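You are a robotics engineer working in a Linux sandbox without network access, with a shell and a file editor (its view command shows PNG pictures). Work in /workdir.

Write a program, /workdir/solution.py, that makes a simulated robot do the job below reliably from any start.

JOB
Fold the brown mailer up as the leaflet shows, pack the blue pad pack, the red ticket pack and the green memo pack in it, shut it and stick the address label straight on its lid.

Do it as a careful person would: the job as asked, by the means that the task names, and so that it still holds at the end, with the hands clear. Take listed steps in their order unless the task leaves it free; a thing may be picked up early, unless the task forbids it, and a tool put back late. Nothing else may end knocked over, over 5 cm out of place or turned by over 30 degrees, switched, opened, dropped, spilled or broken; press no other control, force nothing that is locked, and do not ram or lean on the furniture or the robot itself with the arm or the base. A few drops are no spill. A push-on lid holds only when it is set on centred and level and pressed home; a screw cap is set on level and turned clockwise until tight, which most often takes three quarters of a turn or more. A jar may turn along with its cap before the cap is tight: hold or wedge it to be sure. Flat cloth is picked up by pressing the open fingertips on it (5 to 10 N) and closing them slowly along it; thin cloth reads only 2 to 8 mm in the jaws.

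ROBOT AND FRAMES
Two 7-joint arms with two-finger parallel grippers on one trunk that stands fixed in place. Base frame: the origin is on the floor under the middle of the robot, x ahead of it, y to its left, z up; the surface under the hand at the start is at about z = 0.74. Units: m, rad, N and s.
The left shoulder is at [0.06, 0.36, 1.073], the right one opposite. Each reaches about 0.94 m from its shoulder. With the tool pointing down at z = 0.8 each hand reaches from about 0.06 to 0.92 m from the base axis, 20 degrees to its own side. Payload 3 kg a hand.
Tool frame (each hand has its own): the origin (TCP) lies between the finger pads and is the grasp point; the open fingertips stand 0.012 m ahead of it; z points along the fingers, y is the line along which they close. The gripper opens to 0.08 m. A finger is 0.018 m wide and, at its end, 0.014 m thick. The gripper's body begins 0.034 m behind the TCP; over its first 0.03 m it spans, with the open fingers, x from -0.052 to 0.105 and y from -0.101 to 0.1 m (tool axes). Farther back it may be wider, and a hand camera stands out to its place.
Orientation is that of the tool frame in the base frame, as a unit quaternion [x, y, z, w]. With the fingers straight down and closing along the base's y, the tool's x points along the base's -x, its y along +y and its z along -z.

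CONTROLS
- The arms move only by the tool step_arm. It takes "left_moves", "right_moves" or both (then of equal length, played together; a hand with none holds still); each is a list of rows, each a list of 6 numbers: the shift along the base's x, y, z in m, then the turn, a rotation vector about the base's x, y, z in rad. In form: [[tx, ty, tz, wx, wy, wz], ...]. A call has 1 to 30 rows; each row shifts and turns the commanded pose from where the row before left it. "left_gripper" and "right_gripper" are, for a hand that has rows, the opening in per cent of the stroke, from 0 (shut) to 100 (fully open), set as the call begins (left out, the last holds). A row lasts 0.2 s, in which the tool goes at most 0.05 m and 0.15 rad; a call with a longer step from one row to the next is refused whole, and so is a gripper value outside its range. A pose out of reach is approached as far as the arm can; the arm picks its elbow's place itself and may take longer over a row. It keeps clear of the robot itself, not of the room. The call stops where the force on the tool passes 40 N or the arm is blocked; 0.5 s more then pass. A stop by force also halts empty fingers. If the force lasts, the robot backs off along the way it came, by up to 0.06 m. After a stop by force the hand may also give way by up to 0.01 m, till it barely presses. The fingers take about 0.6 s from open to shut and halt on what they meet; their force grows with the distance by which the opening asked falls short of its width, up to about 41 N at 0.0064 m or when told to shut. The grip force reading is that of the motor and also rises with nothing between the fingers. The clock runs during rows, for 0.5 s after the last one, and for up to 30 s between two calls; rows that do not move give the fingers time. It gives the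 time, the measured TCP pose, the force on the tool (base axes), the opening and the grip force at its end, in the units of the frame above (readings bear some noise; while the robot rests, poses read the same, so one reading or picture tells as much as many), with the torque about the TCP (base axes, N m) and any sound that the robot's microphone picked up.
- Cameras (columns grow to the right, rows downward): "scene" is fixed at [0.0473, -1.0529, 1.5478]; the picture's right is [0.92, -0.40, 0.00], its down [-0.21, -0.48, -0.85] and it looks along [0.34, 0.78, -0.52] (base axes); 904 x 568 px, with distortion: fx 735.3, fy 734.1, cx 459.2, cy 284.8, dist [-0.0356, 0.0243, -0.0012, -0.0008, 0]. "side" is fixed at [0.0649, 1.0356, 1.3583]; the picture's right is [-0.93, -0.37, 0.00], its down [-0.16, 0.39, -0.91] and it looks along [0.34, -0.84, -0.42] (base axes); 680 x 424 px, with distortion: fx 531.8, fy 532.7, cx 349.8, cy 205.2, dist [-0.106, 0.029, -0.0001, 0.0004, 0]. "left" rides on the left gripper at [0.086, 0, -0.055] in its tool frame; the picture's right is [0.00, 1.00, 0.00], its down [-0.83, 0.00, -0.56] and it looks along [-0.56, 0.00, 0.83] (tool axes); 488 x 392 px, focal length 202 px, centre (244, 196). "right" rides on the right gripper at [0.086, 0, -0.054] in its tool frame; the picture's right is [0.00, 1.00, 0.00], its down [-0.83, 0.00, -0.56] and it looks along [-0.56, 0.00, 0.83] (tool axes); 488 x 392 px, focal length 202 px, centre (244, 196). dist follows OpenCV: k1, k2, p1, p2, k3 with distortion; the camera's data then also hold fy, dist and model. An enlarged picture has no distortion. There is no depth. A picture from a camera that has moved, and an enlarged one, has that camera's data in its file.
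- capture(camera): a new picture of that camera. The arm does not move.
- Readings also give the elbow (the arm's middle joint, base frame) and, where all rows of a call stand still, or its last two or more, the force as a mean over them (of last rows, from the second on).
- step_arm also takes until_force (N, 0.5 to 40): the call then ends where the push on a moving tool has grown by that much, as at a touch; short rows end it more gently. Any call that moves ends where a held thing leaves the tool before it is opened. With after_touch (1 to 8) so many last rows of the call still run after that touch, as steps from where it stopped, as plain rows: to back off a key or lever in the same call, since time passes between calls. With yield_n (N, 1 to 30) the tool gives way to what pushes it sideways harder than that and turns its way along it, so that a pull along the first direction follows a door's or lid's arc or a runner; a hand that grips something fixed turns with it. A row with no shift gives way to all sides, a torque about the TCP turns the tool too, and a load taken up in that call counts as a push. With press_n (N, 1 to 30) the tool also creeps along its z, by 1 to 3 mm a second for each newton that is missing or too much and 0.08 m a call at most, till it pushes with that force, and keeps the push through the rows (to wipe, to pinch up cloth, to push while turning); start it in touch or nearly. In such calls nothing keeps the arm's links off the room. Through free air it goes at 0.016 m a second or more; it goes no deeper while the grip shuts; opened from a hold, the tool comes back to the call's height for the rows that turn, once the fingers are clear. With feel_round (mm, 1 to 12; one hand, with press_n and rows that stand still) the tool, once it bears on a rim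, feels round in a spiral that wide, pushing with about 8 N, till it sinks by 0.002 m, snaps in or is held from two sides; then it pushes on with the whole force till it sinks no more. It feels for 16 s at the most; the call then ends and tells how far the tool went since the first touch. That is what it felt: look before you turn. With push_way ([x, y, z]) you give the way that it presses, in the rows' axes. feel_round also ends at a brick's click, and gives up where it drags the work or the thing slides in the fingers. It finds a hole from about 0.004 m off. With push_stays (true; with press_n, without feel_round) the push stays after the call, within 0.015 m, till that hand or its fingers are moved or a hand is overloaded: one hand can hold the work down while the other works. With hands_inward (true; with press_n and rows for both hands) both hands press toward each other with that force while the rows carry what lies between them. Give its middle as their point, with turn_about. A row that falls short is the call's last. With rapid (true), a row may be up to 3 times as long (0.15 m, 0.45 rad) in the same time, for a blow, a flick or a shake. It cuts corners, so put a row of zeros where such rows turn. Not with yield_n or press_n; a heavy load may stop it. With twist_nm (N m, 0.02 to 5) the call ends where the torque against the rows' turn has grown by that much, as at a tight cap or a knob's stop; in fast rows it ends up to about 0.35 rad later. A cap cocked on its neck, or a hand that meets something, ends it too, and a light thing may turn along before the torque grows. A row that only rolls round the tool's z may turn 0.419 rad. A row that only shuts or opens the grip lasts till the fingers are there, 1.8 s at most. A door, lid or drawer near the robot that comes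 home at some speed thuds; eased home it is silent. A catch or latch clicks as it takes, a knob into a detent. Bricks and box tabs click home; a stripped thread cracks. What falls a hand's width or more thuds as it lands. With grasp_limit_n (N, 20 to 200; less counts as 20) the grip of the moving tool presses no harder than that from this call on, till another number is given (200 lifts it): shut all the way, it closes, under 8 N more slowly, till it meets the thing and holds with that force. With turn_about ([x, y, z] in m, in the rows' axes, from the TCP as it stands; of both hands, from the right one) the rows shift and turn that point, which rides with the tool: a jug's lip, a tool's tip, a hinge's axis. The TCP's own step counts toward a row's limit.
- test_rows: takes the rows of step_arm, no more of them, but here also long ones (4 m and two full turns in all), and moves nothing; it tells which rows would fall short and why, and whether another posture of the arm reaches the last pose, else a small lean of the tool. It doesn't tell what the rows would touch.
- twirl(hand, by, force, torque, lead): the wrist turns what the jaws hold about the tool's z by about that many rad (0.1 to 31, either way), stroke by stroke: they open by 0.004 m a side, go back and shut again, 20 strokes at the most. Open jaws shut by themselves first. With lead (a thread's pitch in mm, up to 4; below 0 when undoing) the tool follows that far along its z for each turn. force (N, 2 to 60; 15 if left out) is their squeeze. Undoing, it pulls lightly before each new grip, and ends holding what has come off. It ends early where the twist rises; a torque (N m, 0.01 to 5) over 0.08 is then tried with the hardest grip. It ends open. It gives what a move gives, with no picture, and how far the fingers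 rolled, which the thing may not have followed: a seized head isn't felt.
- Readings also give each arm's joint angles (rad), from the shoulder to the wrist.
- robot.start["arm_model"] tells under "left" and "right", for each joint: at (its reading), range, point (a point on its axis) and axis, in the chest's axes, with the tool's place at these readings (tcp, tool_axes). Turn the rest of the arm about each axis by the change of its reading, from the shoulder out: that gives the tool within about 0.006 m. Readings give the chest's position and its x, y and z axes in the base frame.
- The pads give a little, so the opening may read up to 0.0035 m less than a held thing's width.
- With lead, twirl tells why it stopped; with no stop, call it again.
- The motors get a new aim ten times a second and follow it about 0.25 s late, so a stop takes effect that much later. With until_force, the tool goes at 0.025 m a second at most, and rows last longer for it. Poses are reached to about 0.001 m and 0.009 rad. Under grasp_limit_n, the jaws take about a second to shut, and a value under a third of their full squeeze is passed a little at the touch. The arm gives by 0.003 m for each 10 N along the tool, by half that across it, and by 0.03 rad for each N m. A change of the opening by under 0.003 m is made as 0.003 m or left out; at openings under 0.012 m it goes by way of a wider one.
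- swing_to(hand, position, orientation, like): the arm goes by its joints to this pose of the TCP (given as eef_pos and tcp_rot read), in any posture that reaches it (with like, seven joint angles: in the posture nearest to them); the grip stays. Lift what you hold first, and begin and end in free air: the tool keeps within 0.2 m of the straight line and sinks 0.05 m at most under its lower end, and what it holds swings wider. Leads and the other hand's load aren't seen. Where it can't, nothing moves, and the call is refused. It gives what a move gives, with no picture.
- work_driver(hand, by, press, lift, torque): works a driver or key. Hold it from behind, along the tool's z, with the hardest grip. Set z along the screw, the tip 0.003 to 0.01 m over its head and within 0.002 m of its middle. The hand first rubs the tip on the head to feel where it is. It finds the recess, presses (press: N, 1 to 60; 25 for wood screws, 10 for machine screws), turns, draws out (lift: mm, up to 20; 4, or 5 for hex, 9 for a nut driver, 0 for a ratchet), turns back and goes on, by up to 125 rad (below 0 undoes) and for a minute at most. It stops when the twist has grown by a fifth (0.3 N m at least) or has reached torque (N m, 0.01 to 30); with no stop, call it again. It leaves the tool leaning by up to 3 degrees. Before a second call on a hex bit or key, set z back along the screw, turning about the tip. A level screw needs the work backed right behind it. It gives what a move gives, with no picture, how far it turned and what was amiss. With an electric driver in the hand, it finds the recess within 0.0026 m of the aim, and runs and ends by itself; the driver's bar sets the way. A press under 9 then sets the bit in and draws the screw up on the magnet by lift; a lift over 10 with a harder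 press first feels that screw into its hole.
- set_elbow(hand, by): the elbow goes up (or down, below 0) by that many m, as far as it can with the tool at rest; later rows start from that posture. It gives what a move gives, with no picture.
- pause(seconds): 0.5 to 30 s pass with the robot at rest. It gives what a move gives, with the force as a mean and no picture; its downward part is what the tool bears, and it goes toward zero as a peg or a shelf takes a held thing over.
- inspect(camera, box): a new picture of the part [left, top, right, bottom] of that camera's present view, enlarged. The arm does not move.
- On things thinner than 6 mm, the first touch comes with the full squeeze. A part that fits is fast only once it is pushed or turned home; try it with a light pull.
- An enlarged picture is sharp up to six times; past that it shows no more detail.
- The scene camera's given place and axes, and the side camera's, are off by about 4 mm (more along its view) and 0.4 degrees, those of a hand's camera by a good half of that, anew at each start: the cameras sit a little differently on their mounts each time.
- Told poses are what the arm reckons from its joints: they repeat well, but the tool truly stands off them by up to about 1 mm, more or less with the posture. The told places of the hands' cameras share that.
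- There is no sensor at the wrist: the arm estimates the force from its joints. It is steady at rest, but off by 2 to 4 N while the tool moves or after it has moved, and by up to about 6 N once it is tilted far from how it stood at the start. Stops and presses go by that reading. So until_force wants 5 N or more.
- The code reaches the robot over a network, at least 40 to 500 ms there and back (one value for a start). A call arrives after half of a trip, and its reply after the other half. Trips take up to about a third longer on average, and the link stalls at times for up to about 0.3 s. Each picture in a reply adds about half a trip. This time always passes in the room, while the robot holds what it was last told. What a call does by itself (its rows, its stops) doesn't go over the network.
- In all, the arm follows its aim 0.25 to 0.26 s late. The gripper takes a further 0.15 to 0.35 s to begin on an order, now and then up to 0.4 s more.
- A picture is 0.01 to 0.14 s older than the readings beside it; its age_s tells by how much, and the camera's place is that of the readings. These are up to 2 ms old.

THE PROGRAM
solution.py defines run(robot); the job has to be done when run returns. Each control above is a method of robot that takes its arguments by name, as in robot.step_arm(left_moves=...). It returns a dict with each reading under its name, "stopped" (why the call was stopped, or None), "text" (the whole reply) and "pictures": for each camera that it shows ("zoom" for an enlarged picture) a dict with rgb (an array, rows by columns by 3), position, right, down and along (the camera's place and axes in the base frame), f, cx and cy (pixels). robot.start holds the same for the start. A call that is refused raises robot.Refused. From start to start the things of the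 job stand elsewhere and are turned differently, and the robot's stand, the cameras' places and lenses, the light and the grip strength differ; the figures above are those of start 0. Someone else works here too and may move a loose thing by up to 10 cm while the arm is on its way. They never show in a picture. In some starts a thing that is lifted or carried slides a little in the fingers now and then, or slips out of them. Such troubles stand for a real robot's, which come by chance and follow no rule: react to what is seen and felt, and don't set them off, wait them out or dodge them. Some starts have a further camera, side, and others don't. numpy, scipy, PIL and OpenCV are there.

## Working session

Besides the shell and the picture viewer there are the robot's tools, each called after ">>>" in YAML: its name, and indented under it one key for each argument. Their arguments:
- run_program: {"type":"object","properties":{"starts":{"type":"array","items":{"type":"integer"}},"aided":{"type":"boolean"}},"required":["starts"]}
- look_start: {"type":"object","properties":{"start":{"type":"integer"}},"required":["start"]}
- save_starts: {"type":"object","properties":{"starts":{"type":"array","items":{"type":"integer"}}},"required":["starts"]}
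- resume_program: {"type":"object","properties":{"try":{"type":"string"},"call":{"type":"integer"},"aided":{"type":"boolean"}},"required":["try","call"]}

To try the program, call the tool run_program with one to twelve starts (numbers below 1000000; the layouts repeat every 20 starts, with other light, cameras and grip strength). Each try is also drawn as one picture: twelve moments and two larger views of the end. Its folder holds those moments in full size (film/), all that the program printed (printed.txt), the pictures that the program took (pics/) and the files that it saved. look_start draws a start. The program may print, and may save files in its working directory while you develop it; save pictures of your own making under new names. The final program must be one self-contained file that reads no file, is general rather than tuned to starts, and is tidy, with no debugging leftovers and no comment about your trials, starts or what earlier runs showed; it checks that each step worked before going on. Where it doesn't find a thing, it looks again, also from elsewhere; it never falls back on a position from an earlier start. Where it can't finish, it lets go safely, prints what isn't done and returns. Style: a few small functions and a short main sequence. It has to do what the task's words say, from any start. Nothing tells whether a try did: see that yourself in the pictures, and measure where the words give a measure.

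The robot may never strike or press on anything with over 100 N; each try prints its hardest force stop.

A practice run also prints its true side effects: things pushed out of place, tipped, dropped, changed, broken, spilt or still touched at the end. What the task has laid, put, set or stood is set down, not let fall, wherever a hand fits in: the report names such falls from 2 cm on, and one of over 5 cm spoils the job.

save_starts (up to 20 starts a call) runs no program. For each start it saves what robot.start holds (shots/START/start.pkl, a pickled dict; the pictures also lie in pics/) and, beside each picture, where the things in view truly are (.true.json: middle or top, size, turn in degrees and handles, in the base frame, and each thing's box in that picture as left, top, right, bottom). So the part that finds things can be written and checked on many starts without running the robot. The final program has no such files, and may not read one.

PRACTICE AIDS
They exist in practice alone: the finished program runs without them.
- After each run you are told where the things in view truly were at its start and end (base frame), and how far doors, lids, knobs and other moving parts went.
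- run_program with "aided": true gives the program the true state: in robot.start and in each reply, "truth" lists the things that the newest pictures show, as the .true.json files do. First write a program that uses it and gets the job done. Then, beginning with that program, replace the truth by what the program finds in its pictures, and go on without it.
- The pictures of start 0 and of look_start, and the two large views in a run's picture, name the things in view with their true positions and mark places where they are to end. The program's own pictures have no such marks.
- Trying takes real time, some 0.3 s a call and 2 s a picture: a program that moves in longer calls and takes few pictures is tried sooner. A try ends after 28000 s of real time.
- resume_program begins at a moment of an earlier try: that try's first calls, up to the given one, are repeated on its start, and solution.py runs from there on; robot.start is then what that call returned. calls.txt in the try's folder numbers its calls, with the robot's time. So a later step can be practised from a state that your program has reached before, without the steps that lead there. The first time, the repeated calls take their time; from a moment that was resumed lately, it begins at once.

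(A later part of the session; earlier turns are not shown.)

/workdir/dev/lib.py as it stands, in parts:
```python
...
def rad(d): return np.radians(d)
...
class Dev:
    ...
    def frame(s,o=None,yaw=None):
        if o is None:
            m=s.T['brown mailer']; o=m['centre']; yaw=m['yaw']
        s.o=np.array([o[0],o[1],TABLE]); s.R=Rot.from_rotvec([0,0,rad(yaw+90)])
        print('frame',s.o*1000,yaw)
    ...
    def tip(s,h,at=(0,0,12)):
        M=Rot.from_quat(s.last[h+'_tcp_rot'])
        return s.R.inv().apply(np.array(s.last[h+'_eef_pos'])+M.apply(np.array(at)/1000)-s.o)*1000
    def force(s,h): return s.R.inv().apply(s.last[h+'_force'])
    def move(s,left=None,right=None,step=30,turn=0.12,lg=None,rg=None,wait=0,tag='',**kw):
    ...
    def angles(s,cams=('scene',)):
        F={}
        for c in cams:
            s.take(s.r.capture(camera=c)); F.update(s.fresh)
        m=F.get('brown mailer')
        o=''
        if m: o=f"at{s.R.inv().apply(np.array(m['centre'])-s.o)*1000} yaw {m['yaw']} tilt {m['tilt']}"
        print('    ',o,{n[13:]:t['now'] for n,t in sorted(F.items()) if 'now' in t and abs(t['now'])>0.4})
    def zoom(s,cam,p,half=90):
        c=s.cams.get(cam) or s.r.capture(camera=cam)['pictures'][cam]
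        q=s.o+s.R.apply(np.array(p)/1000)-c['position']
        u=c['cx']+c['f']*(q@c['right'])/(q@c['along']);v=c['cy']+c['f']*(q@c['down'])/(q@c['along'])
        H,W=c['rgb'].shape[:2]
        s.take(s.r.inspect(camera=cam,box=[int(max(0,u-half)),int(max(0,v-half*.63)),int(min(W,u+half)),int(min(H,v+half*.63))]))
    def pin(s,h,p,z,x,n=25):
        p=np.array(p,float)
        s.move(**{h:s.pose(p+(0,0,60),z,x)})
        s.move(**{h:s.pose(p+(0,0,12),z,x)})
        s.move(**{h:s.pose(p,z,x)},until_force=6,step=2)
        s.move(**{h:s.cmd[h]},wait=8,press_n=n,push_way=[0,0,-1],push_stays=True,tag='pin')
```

View /workdir/start0/pics/000_scene.png

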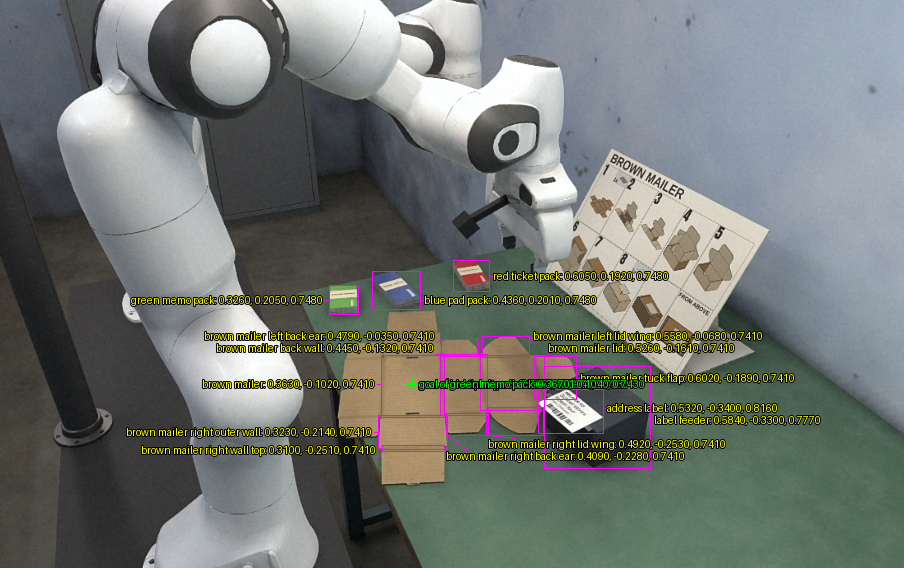

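```bash
cd /workdir && ls pics dev runs | head -80; ls runs/012_start10 runs/012_start10/film runs/012_start10/pics | head -80; cat runs/012_start10/printed.txt | head -40
```

```text
dev:
e1.py
lib.py
tools.py

pics:

runs:
002_start8
003_start8
004_start18
005_start18
006_start18
007_start18
008_start18
009_start10
010_start10
011_start18
012_start10
runs/012_start10:
calls.txt
film
film.png
pics
printed.txt
solution.py

runs/012_start10/film:
00_0s.png
01_13s.png
02_18s.png
03_24s.png
04_29s.png
05_35s.png
06_39s.png
07_43s.png
08_47s.png
09_51s.png
10_53s.png
11_55s.png

runs/012_start10/pics:
000_left.json
000_left.png
000_right.json
000_right.png
000_scene.json
000_scene.png
000_side.json
000_side.png
012_scene.json
012_scene.png
014_scene.json
014_scene.png
016_scene.json
016_scene.png
018_scene.json
018_scene.png
020_scene.json
020_scene.png
022_scene.json
022_scene.png
024_scene.json
024_scene.png
026_scene.json
026_scene.png
028_scene.json
028_scene.png
030_scene.json
030_scene.png
032_scene.json
032_scene.png
034_scene.json
034_scene.png
036_scene.json
036_scene.png
038_scene.json
038_scene.png
040_scene.json
040_scene.png
042_scene.json
042_scene.png
044_scene.json
044_scene.png
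046_scene.json
046_scene.png
048_scene.json
048_scene.png
050_scene.json
050_scene.png
051_zoom.json
051_zoom.png
053_scene.json
053_scene.png
054_zoom.json
054_zoom.png
frame [527.  -8. 740.] -105.0
[10.7] pin: L tip[-25.1  60.5   7.2] err[ 0.  -0.1 -0.4] 0.2d F[-8.1  0.3 26.9] w0.0
[15.3] down: R tip[  26.9 -247.8    0.9] err[-0.2  0.2  0.6] 0.4d F[-0.8  0.9  1.4] w0.0
[17.1] in: R tip[  27.2 -239.1    0.6] err[ 0.2 -4.1  0.3] 0.5d F[ 1.1 -9.8  1.5] w0.0
     at[0. 0. 1.] yaw -105.0 tilt 0 {}
[18.4] 1 2: R tip[  26.8 -238.2    3.2] err[-0.2 -4.4 -0.4] 0.6d F[  1.6 -11.5   0.2] w0.0
     at[1.  0.3 1. ] yaw -105.0 tilt 0 {'right outer wall': 1.0}
[19.9] 2 5: R tip[  27.2 -238.     7.9] err[ 0.1 -4.8 -0.5] 0.6d F[  2.3 -11.5   0.3] w0.0
     at[1.  0.3 1. ] yaw -105.0 tilt 0 {'right inner wall': 0.6, 'right outer wall': 2.3, 'right wall top': 0.8}
[21.5] 5 10: R tip[  26.6 -230.9   18.8] err[-0.5  0.3  0.8] 0.3d F[-1.2 -0.  -0.1] w0.0
     at[1.  0.3 1. ] yaw -105.0 tilt 0 {'right inner wall': 1.0, 'right wall top': 0.9}
[23.6] 10 20: R tip[  26.8 -225.5   36. ] err[-0.2 -0.2  0.6] 0.4d F[-1.4  0.1  0. ] w0.0
     at[1.  0.3 1. ] yaw -105.0 tilt 0 {'right inner wall': 1.0, 'right wall top': 0.9}
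[26.5] 20 40: R tip[  26.2 -207.7   66.8] err[-0.8 -0.4 -0.1] 0.2d F[ 1.3  0.6 -0.6] w0.0
     at[1.  0.3 1. ] yaw -105.0 tilt 0 {'right inner wall': 1.0, 'right wall top': 0.9}
[29.3] 30 60: R tip[  26.1 -183.2   90.8] err[-0.9  0.6 -0.6] 0.2d F[-1.3  1.4 -0.5] w0.0
     at[1.  0.3 1. ] yaw -105.0 tilt 0 {'right inner wall': 1.0, 'right wall top': 0.9}
[32.8] 45 90: R tip[  25.8 -141.9  112. ] err[-1.2 -0.6 -0.3] 0.2d F[-0.8  0.8 -0.9] w0.0
     at[1.  0.3 1. ] yaw -105.0 tilt 0 {'right inner wall': 1.0, 'right wall top': 0.9}
[34.9] 55 110: R tip[  26.1 -114.2  113.4] err[-0.9  0.4 -0.8] 0.2d F[-1.   0.8 -1.1] w0.0
     at[1.  0.3 1. ] yaw -105.0 tilt 0 {'right wall top': 0.9}
[37.1] 70 135: R tip[ 25.8 -79.4 107.4] err[-1.2  0.4 -0.2] 0.2d F[ 0.2  0.6 -1.7] w0.0
     at[1.  0.3 1. ] yaw -105.0 tilt 0 {'right wall top': 0.9}
[39.2] 80 160: R tip[ 26.5 -55.5  94.8] err[-0.6 -0.1 -0.2] 0.2d F[-0.9  1.3 -0.9] w0.0
     at[1.  0.3 1. ] yaw -105.0 tilt 0 {'right wall top': 0.9}
[41.3] 90 185: R tip[ 25.9 -33.4  77.9] err[-1.1  0.2 -0.4] 0.2d F[-1.   1.  -0.6] w0.0
     at[1.  0.3 1. ] yaw -105.0 tilt 0 {'right wall top': 0.9}
[43.2] 90 210: R tip[ 26.6 -33.7  58.5] err[-0.4  0.3 -0. ] 0.2d F[-1.1  0.6  1.4] w0.0
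     at[1.  0.3 1. ] yaw -105.0 tilt 0 {'right wall top': 0.9}
[45.0] 90 235: R tip[ 26.2 -42.7  39.9] err[-0.8  0.1 -0.4] 0.3d F[-1.1 -0.1  0.8] w0.0
     at[1.  0.3 1. ] yaw -105.0 tilt 0 {'right wall top': 0.9}
[46.5] 90 250: R tip[ 26.4 -51.3  32.9] err[-0.6 -0.  -0.6] 0.4d F[-0.8  0.1  1.3] w0.0
     at[1.  0.3 1. ] yaw -105.0 tilt 0 {'right wall top': 0.9}
[48.0] 90 260: R tip[ 26.  -57.1  31. ] err[-1.   0.3  0. ] 0.4d F[-0.2  0.3  2.2] w0.0
     at[1.  0.3 1. ] yaw -105.0 tilt 0 {'right wall top': 0.9}
[49.2] 90 265: R tip[ 26.4 -59.5  29. ] err[-0.6  0.8 -0.2] 0.4d F[-0.6  0.6  1.9] w0.0
     at[1.  0.3 1. ] yaw -105.0 tilt 0 {'right wall top': 0.9}
[50.5] 90 270: R tip[ 25.8 -62.7  27.2] err[-1.3  0.7 -0.4] 0.4d F[-1.3  0.9  0.8] w0.0
     at[1.  0.3 1. ] yaw -105.0 tilt 0 {'right wall top': 0.9}
[51.8] 90 275: R tip[ 26.2 -65.9  25.5] err[-0.8  0.7 -0.8] 0.4d F[-0.9  1.5  1.7] w0.0
```

```bash
cd /workdir && cat > solution.py <<'EOF'
def run(robot):
    import numpy as np
    c=robot.start['pictures']['scene']
    robot.step_arm(right_moves=[[-0.02,-0.03,0.03,0,0,0]]*6,left_moves=[[-0.02,0.03,0.03,0,0,0]]*6)
    robot.inspect(camera='scene',box=[520,140,780,380])
EOF
cat shots/0/pics/000_scene.true.json | head -c 5000
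```

```text
{"time_s": 0.0, "things": [{"name": "brown mailer", "centre": [0.363, -0.102, 0.741], "size": [0.166, 0.103, 0.003], "yaw": -110.0, "tilt": 0, "foot_top_z": [0.74, 0.743], "box": [381, 355, 444, 417]}, {"name": "blue pad pack", "centre": [0.436, 0.201, 0.748], "size": [0.12, 0.052, 0.016], "yaw": 97.0, "tilt": 0, "foot_top_z": [0.74, 0.756], "box": [372, 271, 420, 309]}, {"name": "brown mailer inside", "top": [0.367, -0.104, 0.743], "size": [0.122, 0.076], "yaw": -110.0}, {"name": "red ticket pack", "centre": [0.605, 0.192, 0.748], "size": [0.1, 0.05, 0.016], "yaw": 84.0, "tilt": 0, "foot_top_z": [0.74, 0.756], "box": [453, 260, 489, 291]}, {"name": "green memo pack", "centre": [0.326, 0.205, 0.748], "size": [0.085, 0.055, 0.016], "yaw": 75.0, "tilt": 0, "foot_top_z": [0.74, 0.756], "box": [329, 285, 358, 314]}, {"name": "address label", "centre": [0.532, -0.34, 0.816], "size": [0.08, 0.06, 0.0], "yaw": -80.0, "tilt": 0, "foot_top_z": [0.815, 0.816], "box": [538, 389, 603, 433]}, {"name": "label feeder", "centre": [0.584, -0.33, 0.777], "size": [0.12, 0.118, 0.075], "yaw": -80.0, "tilt": 0, "foot_top_z": [0.74, 0.815], "box": [544, 366, 650, 468]}, {"name": "brown mailer right lid wing", "centre": [0.492, -0.253, 0.741], "handles": [[0.491, -0.282, 0.741]], "moves": "turns", "axis": [-0.94, 0.34, 0.0], "pivot": [0.5, -0.228, 0.741], "now": 0.0, "shut_open": [90.0, 0.0], "box": [488, 407, 543, 435]}, {"name": "brown mailer lid", "centre": [0.526, -0.161, 0.741], "moves": "turns", "axis": [-0.34, -0.94, 0.0], "pivot": [0.479, -0.144, 0.741], "now": -0.0, "shut_open": [90.0, 0.0], "box": [480, 355, 544, 410]}, {"name": "brown mailer right back ear", "centre": [0.409, -0.228, 0.741], "handles": [[0.4, -0.242, 0.741]], "moves": "turns", "axis": [-0.94, 0.34, 0.0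], "pivot": [0.419, -0.207, 0.741], "now": 0.0, "shut_open": [90.0, 0.0], "box": [446, 413, 486, 435]}, {"name": "brown mailer tuck flap", "centre": [0.602, -0.189, 0.741], "handles": [[0.625, -0.197, 0.741]], "moves": "turns", "axis": [-0.34, -0.94, 0.0], "pivot": [0.572, -0.178, 0.741], "now": -0.0, "shut_open": [90.0, 0.0], "box": [534, 356, 576, 399]}, {"name": "brown mailer back wall", "centre": [0.445, -0.132, 0.741], "moves": "turns", "axis": [-0.34, -0.94, 0.0], "pivot": [0.412, -0.12, 0.741], "now": -0.0, "shut_open": [90.0, 0.0], "box": [440, 354, 487, 415]}, {"name": "brown mailer left lid wing", "centre": [0.558, -0.068, 0.741], "handles": [[0.576, -0.045, 0.741]], "moves": "turns", "axis": [0.94, -0.34, 0.0], "pivot": [0.549, -0.093, 0.741], "now": 0.0, "shut_open": [90.0, 0.0], "box": [482, 336, 529, 357]}, {"name": "brown mailer right outer wall", "centre": [0.323, -0.214, 0.741], "moves": "turns", "axis": [-0.94, 0.34, 0.0], "pivot": [0.335, -0.181, 0.741], "now": -0.0, "shut_open": [90.0, 0.0], "box": [378, 415, 447, 449]}, {"name": "brown mailer left back ear", "centre": [0.479, -0.035, 0.741], "handles": [[0.481, -0.018, 0.741]], "moves": "turns", "axis": [0.94, -0.34, 0.0], "pivot": [0.473, -0.057, 0.741], "now": 0.0, "shut_open": [90.0, 0.0], "box": [441, 339, 478, 356]}, {"name": "brown mailer right wall top", "centre": [0.31, -0.251, 0.741], "moves": "turns", "axis": [-0.94, 0.34, 0.0], "pivot": [0.311, -0.247, 0.741], "now": -0.0, "shut_open": [90.0, 0.0], "box": [382, 445, 444, 451]}]}
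```

>>> run_program:
  starts: [0]

```text
start 0: the program ran to its end; ended at 3 s after 2 calls; force stops 0; side effects: none; picture: runs/013_start0/film.png
truly, at the start (base frame, m): brown mailer middle [0.363, -0.102, 0.741], turned -110.0 degrees; blue pad pack middle [0.436, 0.201, 0.748], turned 97.0 degrees; brown mailer inside top [0.367, -0.104, 0.743], turned -110.0 degrees; red ticket pack middle [0.605, 0.192, 0.748], turned 84.0 degrees; green memo pack middle [0.326, 0.205, 0.748], turned 75.0 degrees; address label middle [0.532, -0.34, 0.816], turned -80.0 degrees; label feeder middle [0.584, -0.33, 0.777], turned -80.0 degrees; brown mailer right lid wing middle [0.492, -0.253, 0.741], turned to 0.0 degrees (shut 90.0, open 0.0); brown mailer lid middle [0.526, -0.161, 0.741], turned to -0.0 degrees (shut 90.0, open 0.0); brown mailer right back ear middle [0.409, -0.228, 0.741], turned to 0.0 degrees (shut 90.0, open 0.0); brown mailer tuck flap middle [0.602, -0.189, 0.741], turned to -0.0 degrees (shut 90.0, open 0.0); brown mailer back wall middle [0.445, -0.132, 0.741], turned to -0.0 degrees (shut 90.0, open 0.0); brown mailer left lid wing middle [0.558, -0.068, 0.741], turned to 0.0 degrees (shut 90.0, open 0.0); brown mailer right outer wall middle [0.323, -0.214, 0.741], turned to -0.0 degrees (shut 90.0, open 0.0); brown mailer left back ear middle [0.479, -0.035, 0.741], turned to 0.0 degrees (shut 90.0, open 0.0); brown mailer right wall top middle [0.31, -0.251, 0.741], turned to -0.0 degrees (shut 90.0, open 0.0)
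truly, at the end (base frame, m): brown mailer middle [0.363, -0.102, 0.741], turned -110.0 degrees; blue pad pack middle [0.436, 0.201, 0.748], turned 97.0 degrees; brown mailer inside top [0.367, -0.104, 0.743], turned -110.0 degrees; red ticket pack middle [0.605, 0.192, 0.748], turned 84.0 degrees; green memo pack middle [0.326, 0.205, 0.748], turned 75.0 degrees; address label middle [0.532, -0.34, 0.816], turned -80.0 degrees
truly, parts that move: brown mailer right lid wing turns from 90 (shut) to 0 (open) degrees: 0 at the start, 0 to 0 on the way, 0 at the end; brown mailer lid turns from 90 (shut) to 0 (open) degrees: -0 at the start, -0 to -0 on the way, -0 at the end; brown mailer right back ear turns from 90 (shut) to 0 (open) degrees: 0 at the start, 0 to 0 on the way, 0 at the end; brown mailer tuck flap turns from 90 (shut) to 0 (open) degrees: -0 at the start, -0 to -0 on the way, -0 at the end; brown mailer back wall turns from 90 (shut) to 0 (open) degrees: -0 at the start, -0 to -0 on the way, -0 at the end; brown mailer left lid wing turns from 90 (shut) to 0 (open) degrees: 0 at the start, 0 to 0 on the way, 0 at the end; brown mailer right outer wall turns from 90 (shut) to 0 (open) degrees: -0 at the start, -0 to -0 on the way, -0 at the end; brown mailer left back ear turns from 90 (shut) to 0 (open) degrees: 0 at the start, 0 to 0 on the way, 0 at the end
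```

```bash
cd /workdir && ls runs/013_start0/pics
```

```text
000_left.json
000_left.png
000_right.json
000_right.png
000_scene.json
000_scene.png
000_side.json
000_side.png
002_zoom.json
002_zoom.png
```

View /workdir/runs/013_start0/pics/002_zoom.png

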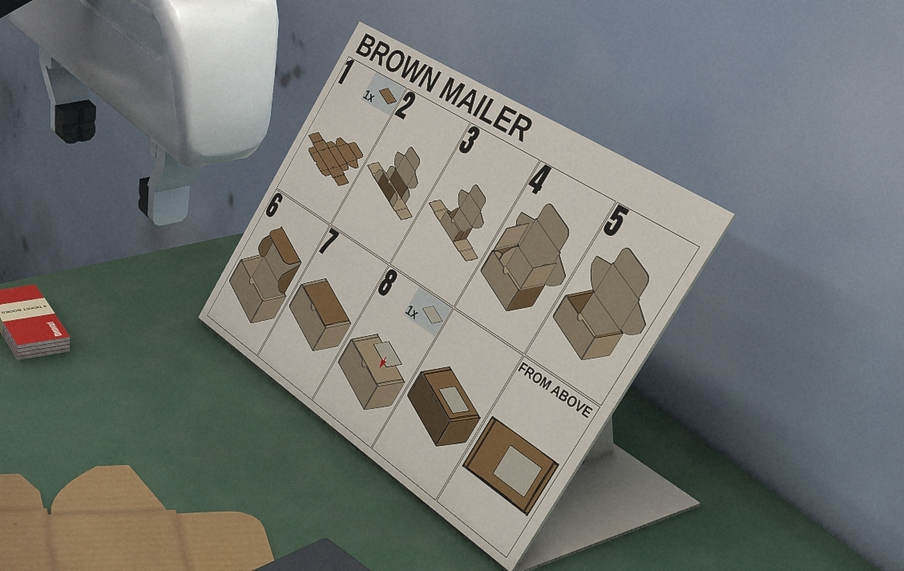

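```bash
cd /workdir && cat > dev/e1.py <<'EOF'
def run(robot):
    d=Dev(robot); d.frame()
    P=d.pose
    d.move(left=P((0,150,200),x=(0,1,0)),right=P((-20,-250,200),x=(0,-1,0)),lg=0,rg=0)
    d.pin('left',(-25,75,0),(0,-0.53,-1),(0,1,0),28)
    def e(a): return np.array([np.cos(rad(a)),np.sin(rad(a))])
    # finger's inner bottom edge at c=(radial,h); lean>0: top leans inward
    def F(c,lean): return P((27,-c[0],c[1]),(0,-np.sin(rad(lean)),-np.cos(rad(lean))),(0,-1,0),at=(-9,0,12))
    d.move(right=F((240,30),2))
    d.move(right=F((240,4),2),step=6)
    d.move(right=F((240,-0.3),2),step=1,tag='down')
    d.move(right=F((226,-0.3),2),step=3,wait=2,tag='in')
    for b in (2,4,6,8,10,13,16,20,25,30,40,50,60,75,90):
        c=np.array([157.6,1.5])+(72.4-4)*e(b)+1.8*e(b-90)
        d.move(right=F(c,min(2+b,20)),step=3,wait=1); print(b,d.tip('right',(-9,0,12)),d.force('right'),end=''); d.angles()
    d.move(right=F(c+(0,30),20),step=6,wait=2,tag=f'off'); d.angles()
    d.zoom('scene',(0,-140,40))
EOF
cat dev/lib.py dev/e1.py > solution.py
```

```text
(no output)
```

>>> run_program:
  starts: [10]
  aided: true

```text
start 10: the program ran to its end; ended at 41 s after 42 calls; force stops 0; side effects: mailer is still touched; picture: runs/014_start10/film.png
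truly, at the start (base frame, m): brown mailer middle [0.527, -0.008, 0.741], turned -105.0 degrees; blue pad pack middle [0.729, 0.252, 0.748], turned 151.0 degrees; brown mailer inside top [0.531, -0.009, 0.743], turned -105.0 degrees; red ticket pack middle [0.733, 0.136, 0.748], turned 30.0 degrees; green memo pack middle [0.49, 0.24, 0.748], turned 83.0 degrees; address label middle [0.643, -0.294, 0.816], turned -89.0 degrees; brown mailer left inner wall middle [0.577, 0.181, 0.741], turned to -0.0 degrees (shut 90.0, open 0.0); brown mailer left wall top middle [0.567, 0.144, 0.741], turned to -0.0 degrees (shut 90.0, open 0.0); label feeder middle [0.696, -0.293, 0.777], turned -89.0 degrees; brown mailer right back ear middle [0.583, -0.13, 0.741], turned to 0.0 degrees (shut 90.0, open 0.0); brown mailer right lid wing middle [0.667, -0.147, 0.741], turned to 0.0 degrees (shut 90.0, open 0.0); brown mailer right wall top middle [0.486, -0.161, 0.741], turned to -0.0 degrees (shut 90.0, open 0.0); brown mailer left outer wall middle [0.557, 0.107, 0.741], turned to -0.0 degrees (shut 90.0, open 0.0); brown mailer right inner wall middle [0.477, -0.198, 0.741], turned to -0.0 degrees (shut 90.0, open 0.0); brown mailer right outer wall middle [0.496, -0.123, 0.741], turned to -0.0 degrees (shut 90.0, open 0.0); brown mailer left front ear middle [0.47, 0.113, 0.741], turned to -0.0 degrees (shut 90.0, open 0.0)
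truly, at the end (base frame, m): brown mailer middle [0.529, -0.008, 0.742], turned -105.0 degrees; blue pad pack middle [0.729, 0.252, 0.748], turned 151.0 degrees; brown mailer inside top [0.533, -0.009, 0.743], turned -105.0 degrees; red ticket pack middle [0.733, 0.136, 0.748], turned 30.0 degrees; green memo pack middle [0.49, 0.24, 0.748], turned 83.0 degrees; address label middle [0.643, -0.294, 0.816], turned -89.0 degrees; brown mailer left outer wall middle [0.56, 0.107, 0.742], turned to 0.1 degrees (shut 90.0, open 0.0); brown mailer left front ear middle [0.473, 0.114, 0.742], turned to 0.0 degrees (shut 90.0, open 0.0); brown mailer left wall top middle [0.57, 0.145, 0.742], turned to -0.0 degrees (shut 90.0, open 0.0); brown mailer front wall middle [0.445, 0.015, 0.742], turned to 0.0 degrees (shut 90.0, open 0.0); brown mailer left back ear middle [0.638, 0.07, 0.742], turned to 0.0 degrees (shut 90.0, open 0.0); brown mailer right wall top middle [0.488, -0.16, 0.742], turned to -0.5 degrees (shut 90.0, open 0.0); brown mailer left inner wall middle [0.579, 0.182, 0.742], turned to -0.0 degrees (shut 90.0, open 0.0); brown mailer right inner wall middle [0.478, -0.197, 0.742], turned to -0.3 degrees (shut 90.0, open 0.0); brown mailer right outer wall middle [0.498, -0.123, 0.742], turned to 0.6 degrees (shut 90.0, open 0.0); brown mailer back wall middle [0.613, -0.03, 0.742], turned to -0.0 degrees (shut 90.0, open 0.0)
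truly, parts that move: brown mailer left inner wall turns from 90 (shut) to 0 (open) degrees: -0 at the start, -0 to -0 on the way, -0 at the end; brown mailer left wall top turns from 90 (shut) to 0 (open) degrees: -0 at the start, -0 to -0 on the way, -0 at the end; brown mailer right back ear turns from 90 (shut) to 0 (open) degrees: 0 at the start, 0 to 0 on the way, -0 at the end; brown mailer right lid wing turns from 90 (shut) to 0 (open) degrees: 0 at the start, 0 to 0 on the way, 0 at the end; brown mailer right wall top turns from 90 (shut) to 0 (open) degrees: -0 at the start, -0.5 to 11 on the way, -0.5 at the end; brown mailer left outer wall turns from 90 (shut) to 0 (open) degrees: -0 at the start, -0 to 0.1 on the way, 0.1 at the end; brown mailer right inner wall turns from 90 (shut) to 0 (open) degrees: -0 at the start, -0.3 to 11.8 on the way, -0.3 at the end; brown mailer right outer wall turns from 90 (shut) to 0 (open) degrees: -0 at the start, -0.1 to 0.6 on the way, 0.6 at the end
frame [527.  -8. 740.] -105.0
[10.7] pin: L tip[-24.3  74.9   7.1] err[ 0.6 -0.2 -0.5] 0.3d F[-8.9 -0.1 30.1] w0.0
[15.6] down: R tip[  26.8 -248.9    0.4] err[-0.2  0.1  0.4] 0.3d F[-2.1  1.5  3.4] w0.0
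[17.6] in: R tip[  26.8 -238.9    0.5] err[-0.2 -3.9  0.5] 0.3d F[ -1.8 -12.9   5.4] w0.0
2 [  26.9 -229.5    1.5] [-0.5 -8.8  0.4]     at[1.  0.3 2. ] yaw -105.0 tilt 0 {'right inner wall': 0.6, 'right wall top': 0.5}
4 [  27.2 -229.1    3.6] [ 0.2 -9.2  0.7]     at[1.  0.3 2. ] yaw -105.0 tilt 0 {'right inner wall': 1.5, 'right wall top': 1.2}
6 [  27.3 -229.     5.7] [-0.1 -8.3  0.7]     at[1.  0.3 2. ] yaw -105.0 tilt 0 {'right inner wall': 2.4, 'right wall top': 2.1}
8 [  27.2 -228.8    8.4] [ 0.2 -7.9  2. ]     at[1.  0.3 2. ] yaw -105.0 tilt 0 {'right inner wall': 3.4, 'right wall top': 2.9}
10 [  27.1 -228.6   11.3] [ 0.4 -8.9  2.7]     at[0.7 1.2 2. ] yaw -105.0 tilt 0 {'right inner wall': 4.7, 'right wall top': 4.1}
13 [  27.2 -227.7   14.5] [-1.9 -7.3  1.9]     at[0.7 1.2 2. ] yaw -105.0 tilt 0 {'right inner wall': 6.0, 'right wall top': 5.4}
16 [  27.2 -226.8   17.9] [-0.1 -6.5  2.6]     at[0.7 1.2 2. ] yaw -105.0 tilt 0 {'right inner wall': 7.4, 'right wall top': 6.9}
20 [  27.1 -225.6   22.7] [-0.2 -9.3  3.2]     at[0.7 1.2 2. ] yaw -105.0 tilt 0 {'right inner wall': 9.4, 'right wall top': 8.5}
25 [  27.2 -223.4   28.4] [ 0.7 -9.2  3.4]     at[0.7 1.2 1. ] yaw -105.0 tilt 0 {'right inner wall': 11.8, 'right wall top': 11.0}
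30 [  26.5 -217.2   33.9] [-0.4  1.1 -0.4]     at[0.7 1.2 2. ] yaw -105.0 tilt 0 {'right outer wall': 0.6, 'right wall top': -0.5}
40 [  26.5 -211.    44.1] [-0.1  0.2  0.5]     at[0.7 1.2 2. ] yaw -105.0 tilt 0 {'right outer wall': 0.6, 'right wall top': -0.5}
50 [  26.6 -202.4   53.1] [-0.7  1.1  0.4]     at[1.7 1.5 2. ] yaw -105.0 tilt 0 {'right outer wall': 0.6, 'right wall top': -0.5}
60 [  25.8 -193.2   60.3] [-1.   1.8  1.3]     at[1.7 1.5 2. ] yaw -105.0 tilt 0 {'right outer wall': 0.6, 'right wall top': -0.5}
75 [  25.8 -176.5   67.4] [-1.6  1.8 -0.1]     at[1.7 1.5 2. ] yaw -105.0 tilt 0 {'right outer wall': 0.6, 'right wall top': -0.5}
90 [  26.6 -159.2   70.6] [-1.4  2.   0. ]     at[1.9 0.5 2. ] yaw -105.0 tilt 0 {'right outer wall': 0.6, 'right wall top': -0.5}
[40.7] off: R tip[  26.5 -167.7  103.6] err[-0.5  0.1  0.6] 0.4d F[-1.8  0.6  0.3] w0.0
     at[1.9 0.5 2. ] yaw -105.0 tilt 0 {'right outer wall': 0.6, 'right wall top': -0.5}
```

```bash
cd /workdir && cat > dev/e1.py <<'EOF'
def run(robot):
    d=Dev(robot); d.frame()
    P=d.pose
    d.move(left=P((0,200,200),x=(0,1,0)),right=P((-20,-250,200),x=(0,-1,0)),lg=70,rg=0)
    d.pin('left',(0,190,0),(0,-0.4,-1),(0,1,0),28)
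    def e(a): return np.array([np.cos(rad(a)),np.sin(rad(a))])
    # finger's inner bottom edge at c=(radial,h); lean>0: top leans inward
    def F(c,lean): return P((27,-c[0],c[1]),(0,-np.sin(rad(lean)),-np.cos(rad(lean))),(0,-1,0),at=(-9,0,12))
    d.move(right=F((240,30),2))
    d.move(right=F((240,4),2),step=6)
    d.move(right=F((240,-0.3),2),step=1,tag='down')
    d.move(right=F((226,-0.3),2),step=3,wait=2,tag='in')
    def arc(b,pre=4): return F(np.array([157.6,1.5])+(72.4-pre)*e(b)+1.8*e(b-90),b+2)
    for b0,b1 in ((0,20),(20,30),(30,40),(40,50)):
        d.move(right=[arc(b) for b in range(b0+2,b1+1,2)],step=5,wait=1); print(b1,d.tip('right',(-9,0,12)),d.force('right'),end=''); d.angles()
    d.move(right=[arc(b) for b in range(48,19,-2)]+[arc(20,-10)],step=6,wait=2,tag=f'off'); d.angles()
    d.move(right=F((250,60),0),step=20,wait=2,tag=f'off'); d.angles()
    d.zoom('scene',(0,-140,40))
EOF
cat dev/lib.py dev/e1.py > solution.py
```

```text
(no output)
```

>>> run_program:
  starts: [10]
  aided: true

```text
start 10: the program ran to its end; ended at 33 s after 22 calls; force stops 0; side effects: mailer left inner is still touched; picture: runs/015_start10/film.png
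truly, at the start (base frame, m): brown mailer middle [0.527, -0.008, 0.741], turned -105.0 degrees; blue pad pack middle [0.729, 0.252, 0.748], turned 151.0 degrees; brown mailer inside top [0.531, -0.009, 0.743], turned -105.0 degrees; red ticket pack middle [0.733, 0.136, 0.748], turned 30.0 degrees; green memo pack middle [0.49, 0.24, 0.748], turned 83.0 degrees; address label middle [0.643, -0.294, 0.816], turned -89.0 degrees; brown mailer left inner wall middle [0.577, 0.181, 0.741], turned to -0.0 degrees (shut 90.0, open 0.0); brown mailer left wall top middle [0.567, 0.144, 0.741], turned to -0.0 degrees (shut 90.0, open 0.0); label feeder middle [0.696, -0.293, 0.777], turned -89.0 degrees; brown mailer right back ear middle [0.583, -0.13, 0.741], turned to 0.0 degrees (shut 90.0, open 0.0); brown mailer right lid wing middle [0.667, -0.147, 0.741], turned to 0.0 degrees (shut 90.0, open 0.0); brown mailer right wall top middle [0.486, -0.161, 0.741], turned to -0.0 degrees (shut 90.0, open 0.0); brown mailer left outer wall middle [0.557, 0.107, 0.741], turned to -0.0 degrees (shut 90.0, open 0.0); brown mailer right inner wall middle [0.477, -0.198, 0.741], turned to -0.0 degrees (shut 90.0, open 0.0); brown mailer right outer wall middle [0.496, -0.123, 0.741], turned to -0.0 degrees (shut 90.0, open 0.0); brown mailer left front ear middle [0.47, 0.113, 0.741], turned to -0.0 degrees (shut 90.0, open 0.0)
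truly, at the end (base frame, m): brown mailer middle [0.528, -0.007, 0.742], turned -105.0 degrees; blue pad pack middle [0.729, 0.252, 0.748], turned 151.0 degrees; brown mailer inside top [0.532, -0.008, 0.743], turned -105.0 degrees; red ticket pack middle [0.733, 0.136, 0.748], turned 30.0 degrees; green memo pack middle [0.49, 0.24, 0.748], turned 83.0 degrees; address label middle [0.643, -0.294, 0.816], turned -89.0 degrees; brown mailer left inner wall middle [0.579, 0.182, 0.741], turned to 0.2 degrees (shut 90.0, open 0.0); brown mailer left wall top middle [0.569, 0.145, 0.741], turned to -0.2 degrees (shut 90.0, open 0.0); brown mailer left outer wall middle [0.559, 0.108, 0.742], turned to -0.0 degrees (shut 90.0, open 0.0); brown mailer right inner wall middle [0.478, -0.195, 0.752], turned to 17.3 degrees (shut 90.0, open 0.0); brown mailer left back ear middle [0.637, 0.07, 0.742], turned to 0.0 degrees (shut 90.0, open 0.0); brown mailer right wall top middle [0.487, -0.16, 0.742], turned to 0.4 degrees (shut 90.0, open 0.0); brown mailer left front ear middle [0.472, 0.114, 0.742], turned to -0.0 degrees (shut 90.0, open 0.0); brown mailer right outer wall middle [0.497, -0.122, 0.742], turned to -0.0 degrees (shut 90.0, open 0.0); brown mailer right back ear middle [0.584, -0.129, 0.742], turned to 0.0 degrees (shut 90.0, open 0.0); brown mailer left lid wing middle [0.719, 0.043, 0.742], turned to 0.0 degrees (shut 90.0, open 0.0)
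truly, parts that move: brown mailer left inner wall turns from 90 (shut) to 0 (open) degrees: -0 at the start, -0 to 0.2 on the way, 0.2 at the end; brown mailer left wall top turns from 90 (shut) to 0 (open) degrees: -0 at the start, -0.2 to -0 on the way, -0.2 at the end; brown mailer right back ear turns from 90 (shut) to 0 (open) degrees: 0 at the start, 0 to 0 on the way, 0 at the end; brown mailer right lid wing turns from 90 (shut) to 0 (open) degrees: 0 at the start, 0 to 0 on the way, 0 at the end; brown mailer right wall top turns from 90 (shut) to 0 (open) degrees: -0 at the start, -0 to 13.2 on the way, 0.4 at the end; brown mailer left outer wall turns from 90 (shut) to 0 (open) degrees: -0 at the start, -0 to -0 on the way, -0 at the end; brown mailer right inner wall turns from 90 (shut) to 0 (open) degrees: -0 at the start, -0 to 39.6 on the way, 17.3 at the end; brown mailer right outer wall turns from 90 (shut) to 0 (open) degrees: -0 at the start, -0 to -0 on the way, -0 at the end
frame [527.  -8. 740.] -105.0
[10.4] pin: L tip[ -0.2 189.9   6.2] err[ 0.  -0.1 -0.5] 0.2d F[-9.5 -1.4 27.4] w55.9
[15.4] down: R tip[  26.1 -248.9    0.6] err[-1.   0.   0.6] 0.5d F[-3.1 -0.4  3.7] w0.0
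[17.3] in: R tip[  26.5 -238.6    0.8] err[-0.5 -3.6  0.8] 0.4d F[ -0.5 -11.3   3.6] w0.0
20 [  26.9 -225.9   22.8] [-0.5 -5.1  3.2]     at[0.7 1.2 2. ] yaw -105.0 tilt 0 {'right inner wall': 9.4, 'right wall top': 8.6}
30 [  26.8 -221.2   34.2] [-1.7 -8.   5.5]     at[0.7 1.2 2. ] yaw -105.0 tilt 0 {'right inner wall': 14.8, 'right wall top': 12.9}
40 [  26.8 -214.3   45.2] [-1.7 -5.9  6. ]     at[0.7 1.2 2. ] yaw -105.0 tilt 0 {'right inner wall': 25.4, 'right wall top': 13.2}
50 [  26.8 -205.9   53.8] [-1.3 -5.5  8.6]     at[0.7 1.2 2. ] yaw -105.0 tilt 0 {'right inner wall': 39.6, 'right wall top': 9.4}
[30.4] off: R tip[  26.5 -243.    31.7] err[-0.5  0.9  0.4] 0.4d F[-1.2  2.1  0.5] w0.0
     at[0.7 1.2 2. ] yaw -105.0 tilt 0 {'right inner wall': 17.3}
[32.5] off: R tip[  26.6 -258.6   60.4] err[-0.5  0.4  0.4] 0.2d F[-1.   1.  -0.2] w0.0
     at[0.7 1.2 2. ] yaw -105.0 tilt 0 {'right inner wall': 17.3}
```

```bash
cd /workdir
cat > dev/e1.py <<'EOF'
def run(robot):
    d=Dev(robot); d.frame()
    P=d.pose
    d.move(left=P((0,200,200),x=(0,1,0)),right=P((-20,-250,200),x=(0,-1,0)),lg=70,rg=0)
    d.pin('left',(0,190,0),(0,-0.4,-1),(0,1,0),28)
    def e(a): return np.array([np.cos(rad(a)),np.sin(rad(a))])
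    # finger's inner bottom edge at c=(radial,h); lean>0: top leans inward
    def F(c,lean,u=27): return P((u,-c[0],c[1]),(0,-np.sin(rad(lean)),-np.cos(rad(lean))),(0,-1,0),at=(-9,0,12))
    d.move(right=F((240,30),2))
    d.move(right=F((240,4),2),step=6)
    d.move(right=F((240,-0.3),2),step=1)
    d.move(right=F((226,-0.3),2),step=3,wait=2)
    def arc(b,pre=4): return F(np.array([157.6,1.5])+(72.4-pre)*e(b)+1.8*e(b-90),b+2)
    d.move(right=[arc(b) for b in range(2,51,2)],step=5,wait=1)
    d.move(right=[arc(b) for b in range(48,19,-4)]+[arc(20,-10)],step=8)
    def pt(a,b,s,off=1.5): return np.array([83.2,1.5])+71.1*e(a)+6.7*e((a+b)/2)+s*e(b)+off*e(b-90)
    def rep(*t): print(*t,d.tip('right'),d.force('right'),f"w{d.last['right_gripper_width']*1000:.1f}",end=''); d.angles()
    d.move(right=[F((240,25),-25),F((236,11),-25)],step=10); rep('under')
    for a,b,s in ((0,12,62),(15,35,61),(30,55,59),(45,75,56),(60,95,52),(75,115,50),(90,135,50),(92,160,50)):
        d.move(right=F(pt(a,b,s),-30),step=8,wait=1); rep(a,b)
    d.move(right=[F(pt(75,115,50),-30),F(pt(46,70,50,25),-30)],step=15,wait=1); rep('off')
    def G(a,b,al,w,off=1.5):
        back=b<180-al
        c=pt(a,b,52 if back else 38.5,off)
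        return P((0,-c[0],c[1]),(0,np.sin(rad(al)),-np.cos(rad(al))),(-1,0,0),at=(0,w/2+13.5*back,12))
    d.move(right=G(46,70,45,58,25),rg=58/.8,step=20,wait=1); rep('turned')
    for a,b,al,w in ((60,95,50,58),(75,115,52,58),(88,135,52,58),(90,160,42,58),(90,180,30,58),(90,200,20,52),(90,220,12,42),(90,240,4,31),(90,255,0,21),(90,265,0,13),(90,270,0,0)):
        d.move(right=G(a,b,al,w or 9.7),rg=w/.8,step=6,wait=3,tag=f'{a} {b}'); d.angles()
    d.zoom('scene',(0,-70,40))
    d.move(right=d.cmd['right'],rg=60,wait=5,tag='open'); d.angles()
    d.move(right=P((0,-80,130)),tag='up'); d.angles()
    d.zoom('scene',(0,-70,40))
EOF
cat dev/lib.py dev/e1.py > solution.py
```

```text
(no output)
```

>>> run_program:
  starts: [10]
  aided: true

```text
start 10: the program ran to its end; ended at 76 s after 61 calls; force stops 0; side effects: mailer right inner is still touched; mailer left inner is still touched; picture: runs/016_start10/film.png
truly, at the start (base frame, m): brown mailer middle [0.527, -0.008, 0.741], turned -105.0 degrees; blue pad pack middle [0.729, 0.252, 0.748], turned 151.0 degrees; brown mailer inside top [0.531, -0.009, 0.743], turned -105.0 degrees; red ticket pack middle [0.733, 0.136, 0.748], turned 30.0 degrees; green memo pack middle [0.49, 0.24, 0.748], turned 83.0 degrees; address label middle [0.643, -0.294, 0.816], turned -89.0 degrees; brown mailer left inner wall middle [0.577, 0.181, 0.741], turned to -0.0 degrees (shut 90.0, open 0.0); brown mailer left wall top middle [0.567, 0.144, 0.741], turned to -0.0 degrees (shut 90.0, open 0.0); label feeder middle [0.696, -0.293, 0.777], turned -89.0 degrees; brown mailer right back ear middle [0.583, -0.13, 0.741], turned to 0.0 degrees (shut 90.0, open 0.0); brown mailer right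 lid wing middle [0.667, -0.147, 0.741], turned to 0.0 degrees (shut 90.0, open 0.0); brown mailer right wall top middle [0.486, -0.161, 0.741], turned to -0.0 degrees (shut 90.0, open 0.0); brown mailer left outer wall middle [0.557, 0.107, 0.741], turned to -0.0 degrees (shut 90.0, open 0.0); brown mailer right inner wall middle [0.477, -0.198, 0.741], turned to -0.0 degrees (shut 90.0, open 0.0); brown mailer right outer wall middle [0.496, -0.123, 0.741], turned to -0.0 degrees (shut 90.0, open 0.0); brown mailer left front ear middle [0.47, 0.113, 0.741], turned to -0.0 degrees (shut 90.0, open 0.0)
truly, at the end (base frame, m): brown mailer middle [0.528, -0.007, 0.742], turned -105.0 degrees; blue pad pack middle [0.729, 0.252, 0.748], turned 151.0 degrees; brown mailer inside top [0.532, -0.008, 0.743], turned -105.0 degrees; red ticket pack middle [0.733, 0.136, 0.748], turned 30.0 degrees; green memo pack middle [0.49, 0.24, 0.748], turned 83.0 degrees; address label middle [0.643, -0.294, 0.816], turned -89.0 degrees; brown mailer left inner wall middle [0.579, 0.182, 0.741], turned to 0.3 degrees (shut 90.0, open 0.0); brown mailer left wall top middle [0.569, 0.145, 0.741], turned to -0.2 degrees (shut 90.0, open 0.0); brown mailer right inner wall middle [0.517, -0.052, 0.847], turned to -10.0 degrees (shut 90.0, open 0.0); brown mailer right wall top middle [0.514, -0.061, 0.811], turned to 2.2 degrees (shut 90.0, open 0.0); brown mailer left outer wall middle [0.559, 0.108, 0.742], turned to -0.0 degrees (shut 90.0, open 0.0); brown mailer right outer wall middle [0.51, -0.075, 0.775], turned to 111.7 degrees (shut 90.0, open 0.0); brown mailer left back ear middle [0.638, 0.07, 0.742], turned to 1.4 degrees (shut 90.0, open 0.0); brown mailer left front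 ear middle [0.472, 0.114, 0.742], turned to 1.4 degrees (shut 90.0, open 0.0); brown mailer right back ear middle [0.585, -0.128, 0.742], turned to 0.0 degrees (shut 90.0, open 0.0); brown mailer right front ear middle [0.419, -0.085, 0.742], turned to 0.0 degrees (shut 90.0, open 0.0)
truly, parts that move: brown mailer left inner wall turns from 90 (shut) to 0 (open) degrees: -0 at the start, -0 to 4 on the way, 0.3 at the end; brown mailer left wall top turns from 90 (shut) to 0 (open) degrees: -0 at the start, -0.3 to 4.1 on the way, -0.2 at the end; brown mailer right back ear turns from 90 (shut) to 0 (open) degrees: 0 at the start, 0 to 0 on the way, 0 at the end; brown mailer right lid wing turns from 90 (shut) to 0 (open) degrees: 0 at the start, 0 to 0 on the way, 0 at the end; brown mailer right wall top turns from 90 (shut) to 0 (open) degrees: -0 at the start, -11.9 to 10.1 on the way, 2.2 at the end; brown mailer left outer wall turns from 90 (shut) to 0 (open) degrees: -0 at the start, -0 to 6.9 on the way, -0 at the end; brown mailer right inner wall turns from 90 (shut) to 0 (open) degrees: -0 at the start, -43.3 to 39.1 on the way, -10 at the end; brown mailer right outer wall turns from 90 (shut) to 0 (open) degrees: -0 at the start, -0 to 140.4 on the way, 111.7 at the end
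: 1.3, 'left front ear': 1.2, 'right inner wall': -12.1, 'right outer wall': 110.0, 'right wall top': 2.4}
[60.3] 90 160: R tip[  1.4 -65.3  74.3] err[ 1.3 -0.1  1. ] 0.2d F[0.4 0.  0.3] w58.3
     at[0.7 1.2 2. ] yaw -105.0 tilt 0 {'left back ear': 1.3, 'left front ear': 1.2, 'right inner wall': -12.0, 'right outer wall': 119.5, 'right wall top': 2.6}
[62.0] 90 180: R tip[  1.  -65.6  65.2] err[ 1.  -0.5  0.9] 0.2d F[-0.8 -0.2 -0.7] w58.3
     at[0.7 1.2 2. ] yaw -105.0 tilt 0 {'left back ear': 1.3, 'left front ear': 1.2, 'right inner wall': -12.0, 'right outer wall': 125.5, 'right wall top': 2.6}
[63.6] 90 200: R tip[  1.  -65.   57.1] err[1.  0.5 1.3] 0.2d F[-0.9  0.2 -1. ] w52.2
     at[0.7 1.2 2. ] yaw -105.0 tilt 0 {'left back ear': 1.3, 'left front ear': 1.2, 'right inner wall': -12.0, 'right outer wall': 130.5, 'right wall top': 2.6}
[65.3] 90 220: R tip[  1.2 -67.4  48.5] err[ 1.1 -0.2  1. ] 0.3d F[-1.   0.2 -0.7] w42.1
     at[0.7 1.2 2. ] yaw -105.0 tilt 0 {'left back ear': 1.2, 'right inner wall': -9.6, 'right outer wall': 133.9, 'right wall top': 3.6}
[67.0] 90 240: R tip[  0.9 -71.7  41.9] err[ 0.9 -0.1  1.3] 0.3d F[-1.   0.3  0.3] w31.2
     at[0.7 1.2 2. ] yaw -105.0 tilt 0 {'left back ear': 1.2, 'right inner wall': -7.4, 'right outer wall': 138.5, 'right wall top': 4.9}
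[68.5] 90 255: R tip[  1.1 -75.6  37.5] err[ 1.1 -0.   0.8] 0.4d F[-0.4 -0.3  1.1] w21.1
     at[0.7 1.2 2. ] yaw -105.0 tilt 0 {'left back ear': 1.2, 'right inner wall': -4.3, 'right outer wall': 139.3, 'right wall top': 6.7}
[69.9] 90 265: R tip[  0.3 -78.2  35.7] err[ 0.3 -0.   1. ] 0.2d F[-1.2 -0.8  0.2] w13.2
     at[0.7 1.2 2. ] yaw -105.0 tilt 0 {'left back ear': 1.2, 'right inner wall': -3.6, 'right outer wall': 139.4, 'right wall top': 6.7}
[71.4] 90 270: R tip[  1.1 -79.3  35.1] err[1.1 0.5 1. ] 0.2d F[-1.2 -0.5  0.6] w0.0
     at[0.7 1.2 2. ] yaw -105.0 tilt 0 {'left back ear': 1.2, 'left front ear': 1.2, 'right inner wall': -3.7, 'right outer wall': 139.2, 'right wall top': 6.5}
[74.0] open: R tip[  1.3 -82.1  34.7] err[ 1.3 -2.2  0.6] 0.3d F[-2.4 -7.2  1.8] w46.8
     at[0.7 1.2 2. ] yaw -105.0 tilt 0 {'left back ear': 1.2, 'left front ear': 1.2, 'right inner wall': -6.1, 'right outer wall': 140.4, 'right wall top': 4.5}
[76.2] up: R tip[  1.6 -79.2 130.2] err[1.6 0.8 0.2] 0.2d F[-0.9  1.4 -0.1] w48.1
     at[0.7 1.2 2. ] yaw -105.0 tilt 0 {'left back ear': 1.4, 'left front ear': 1.4, 'right inner wall': -10.0, 'right outer wall': 111.7, 'right wall top': 2.2}
```

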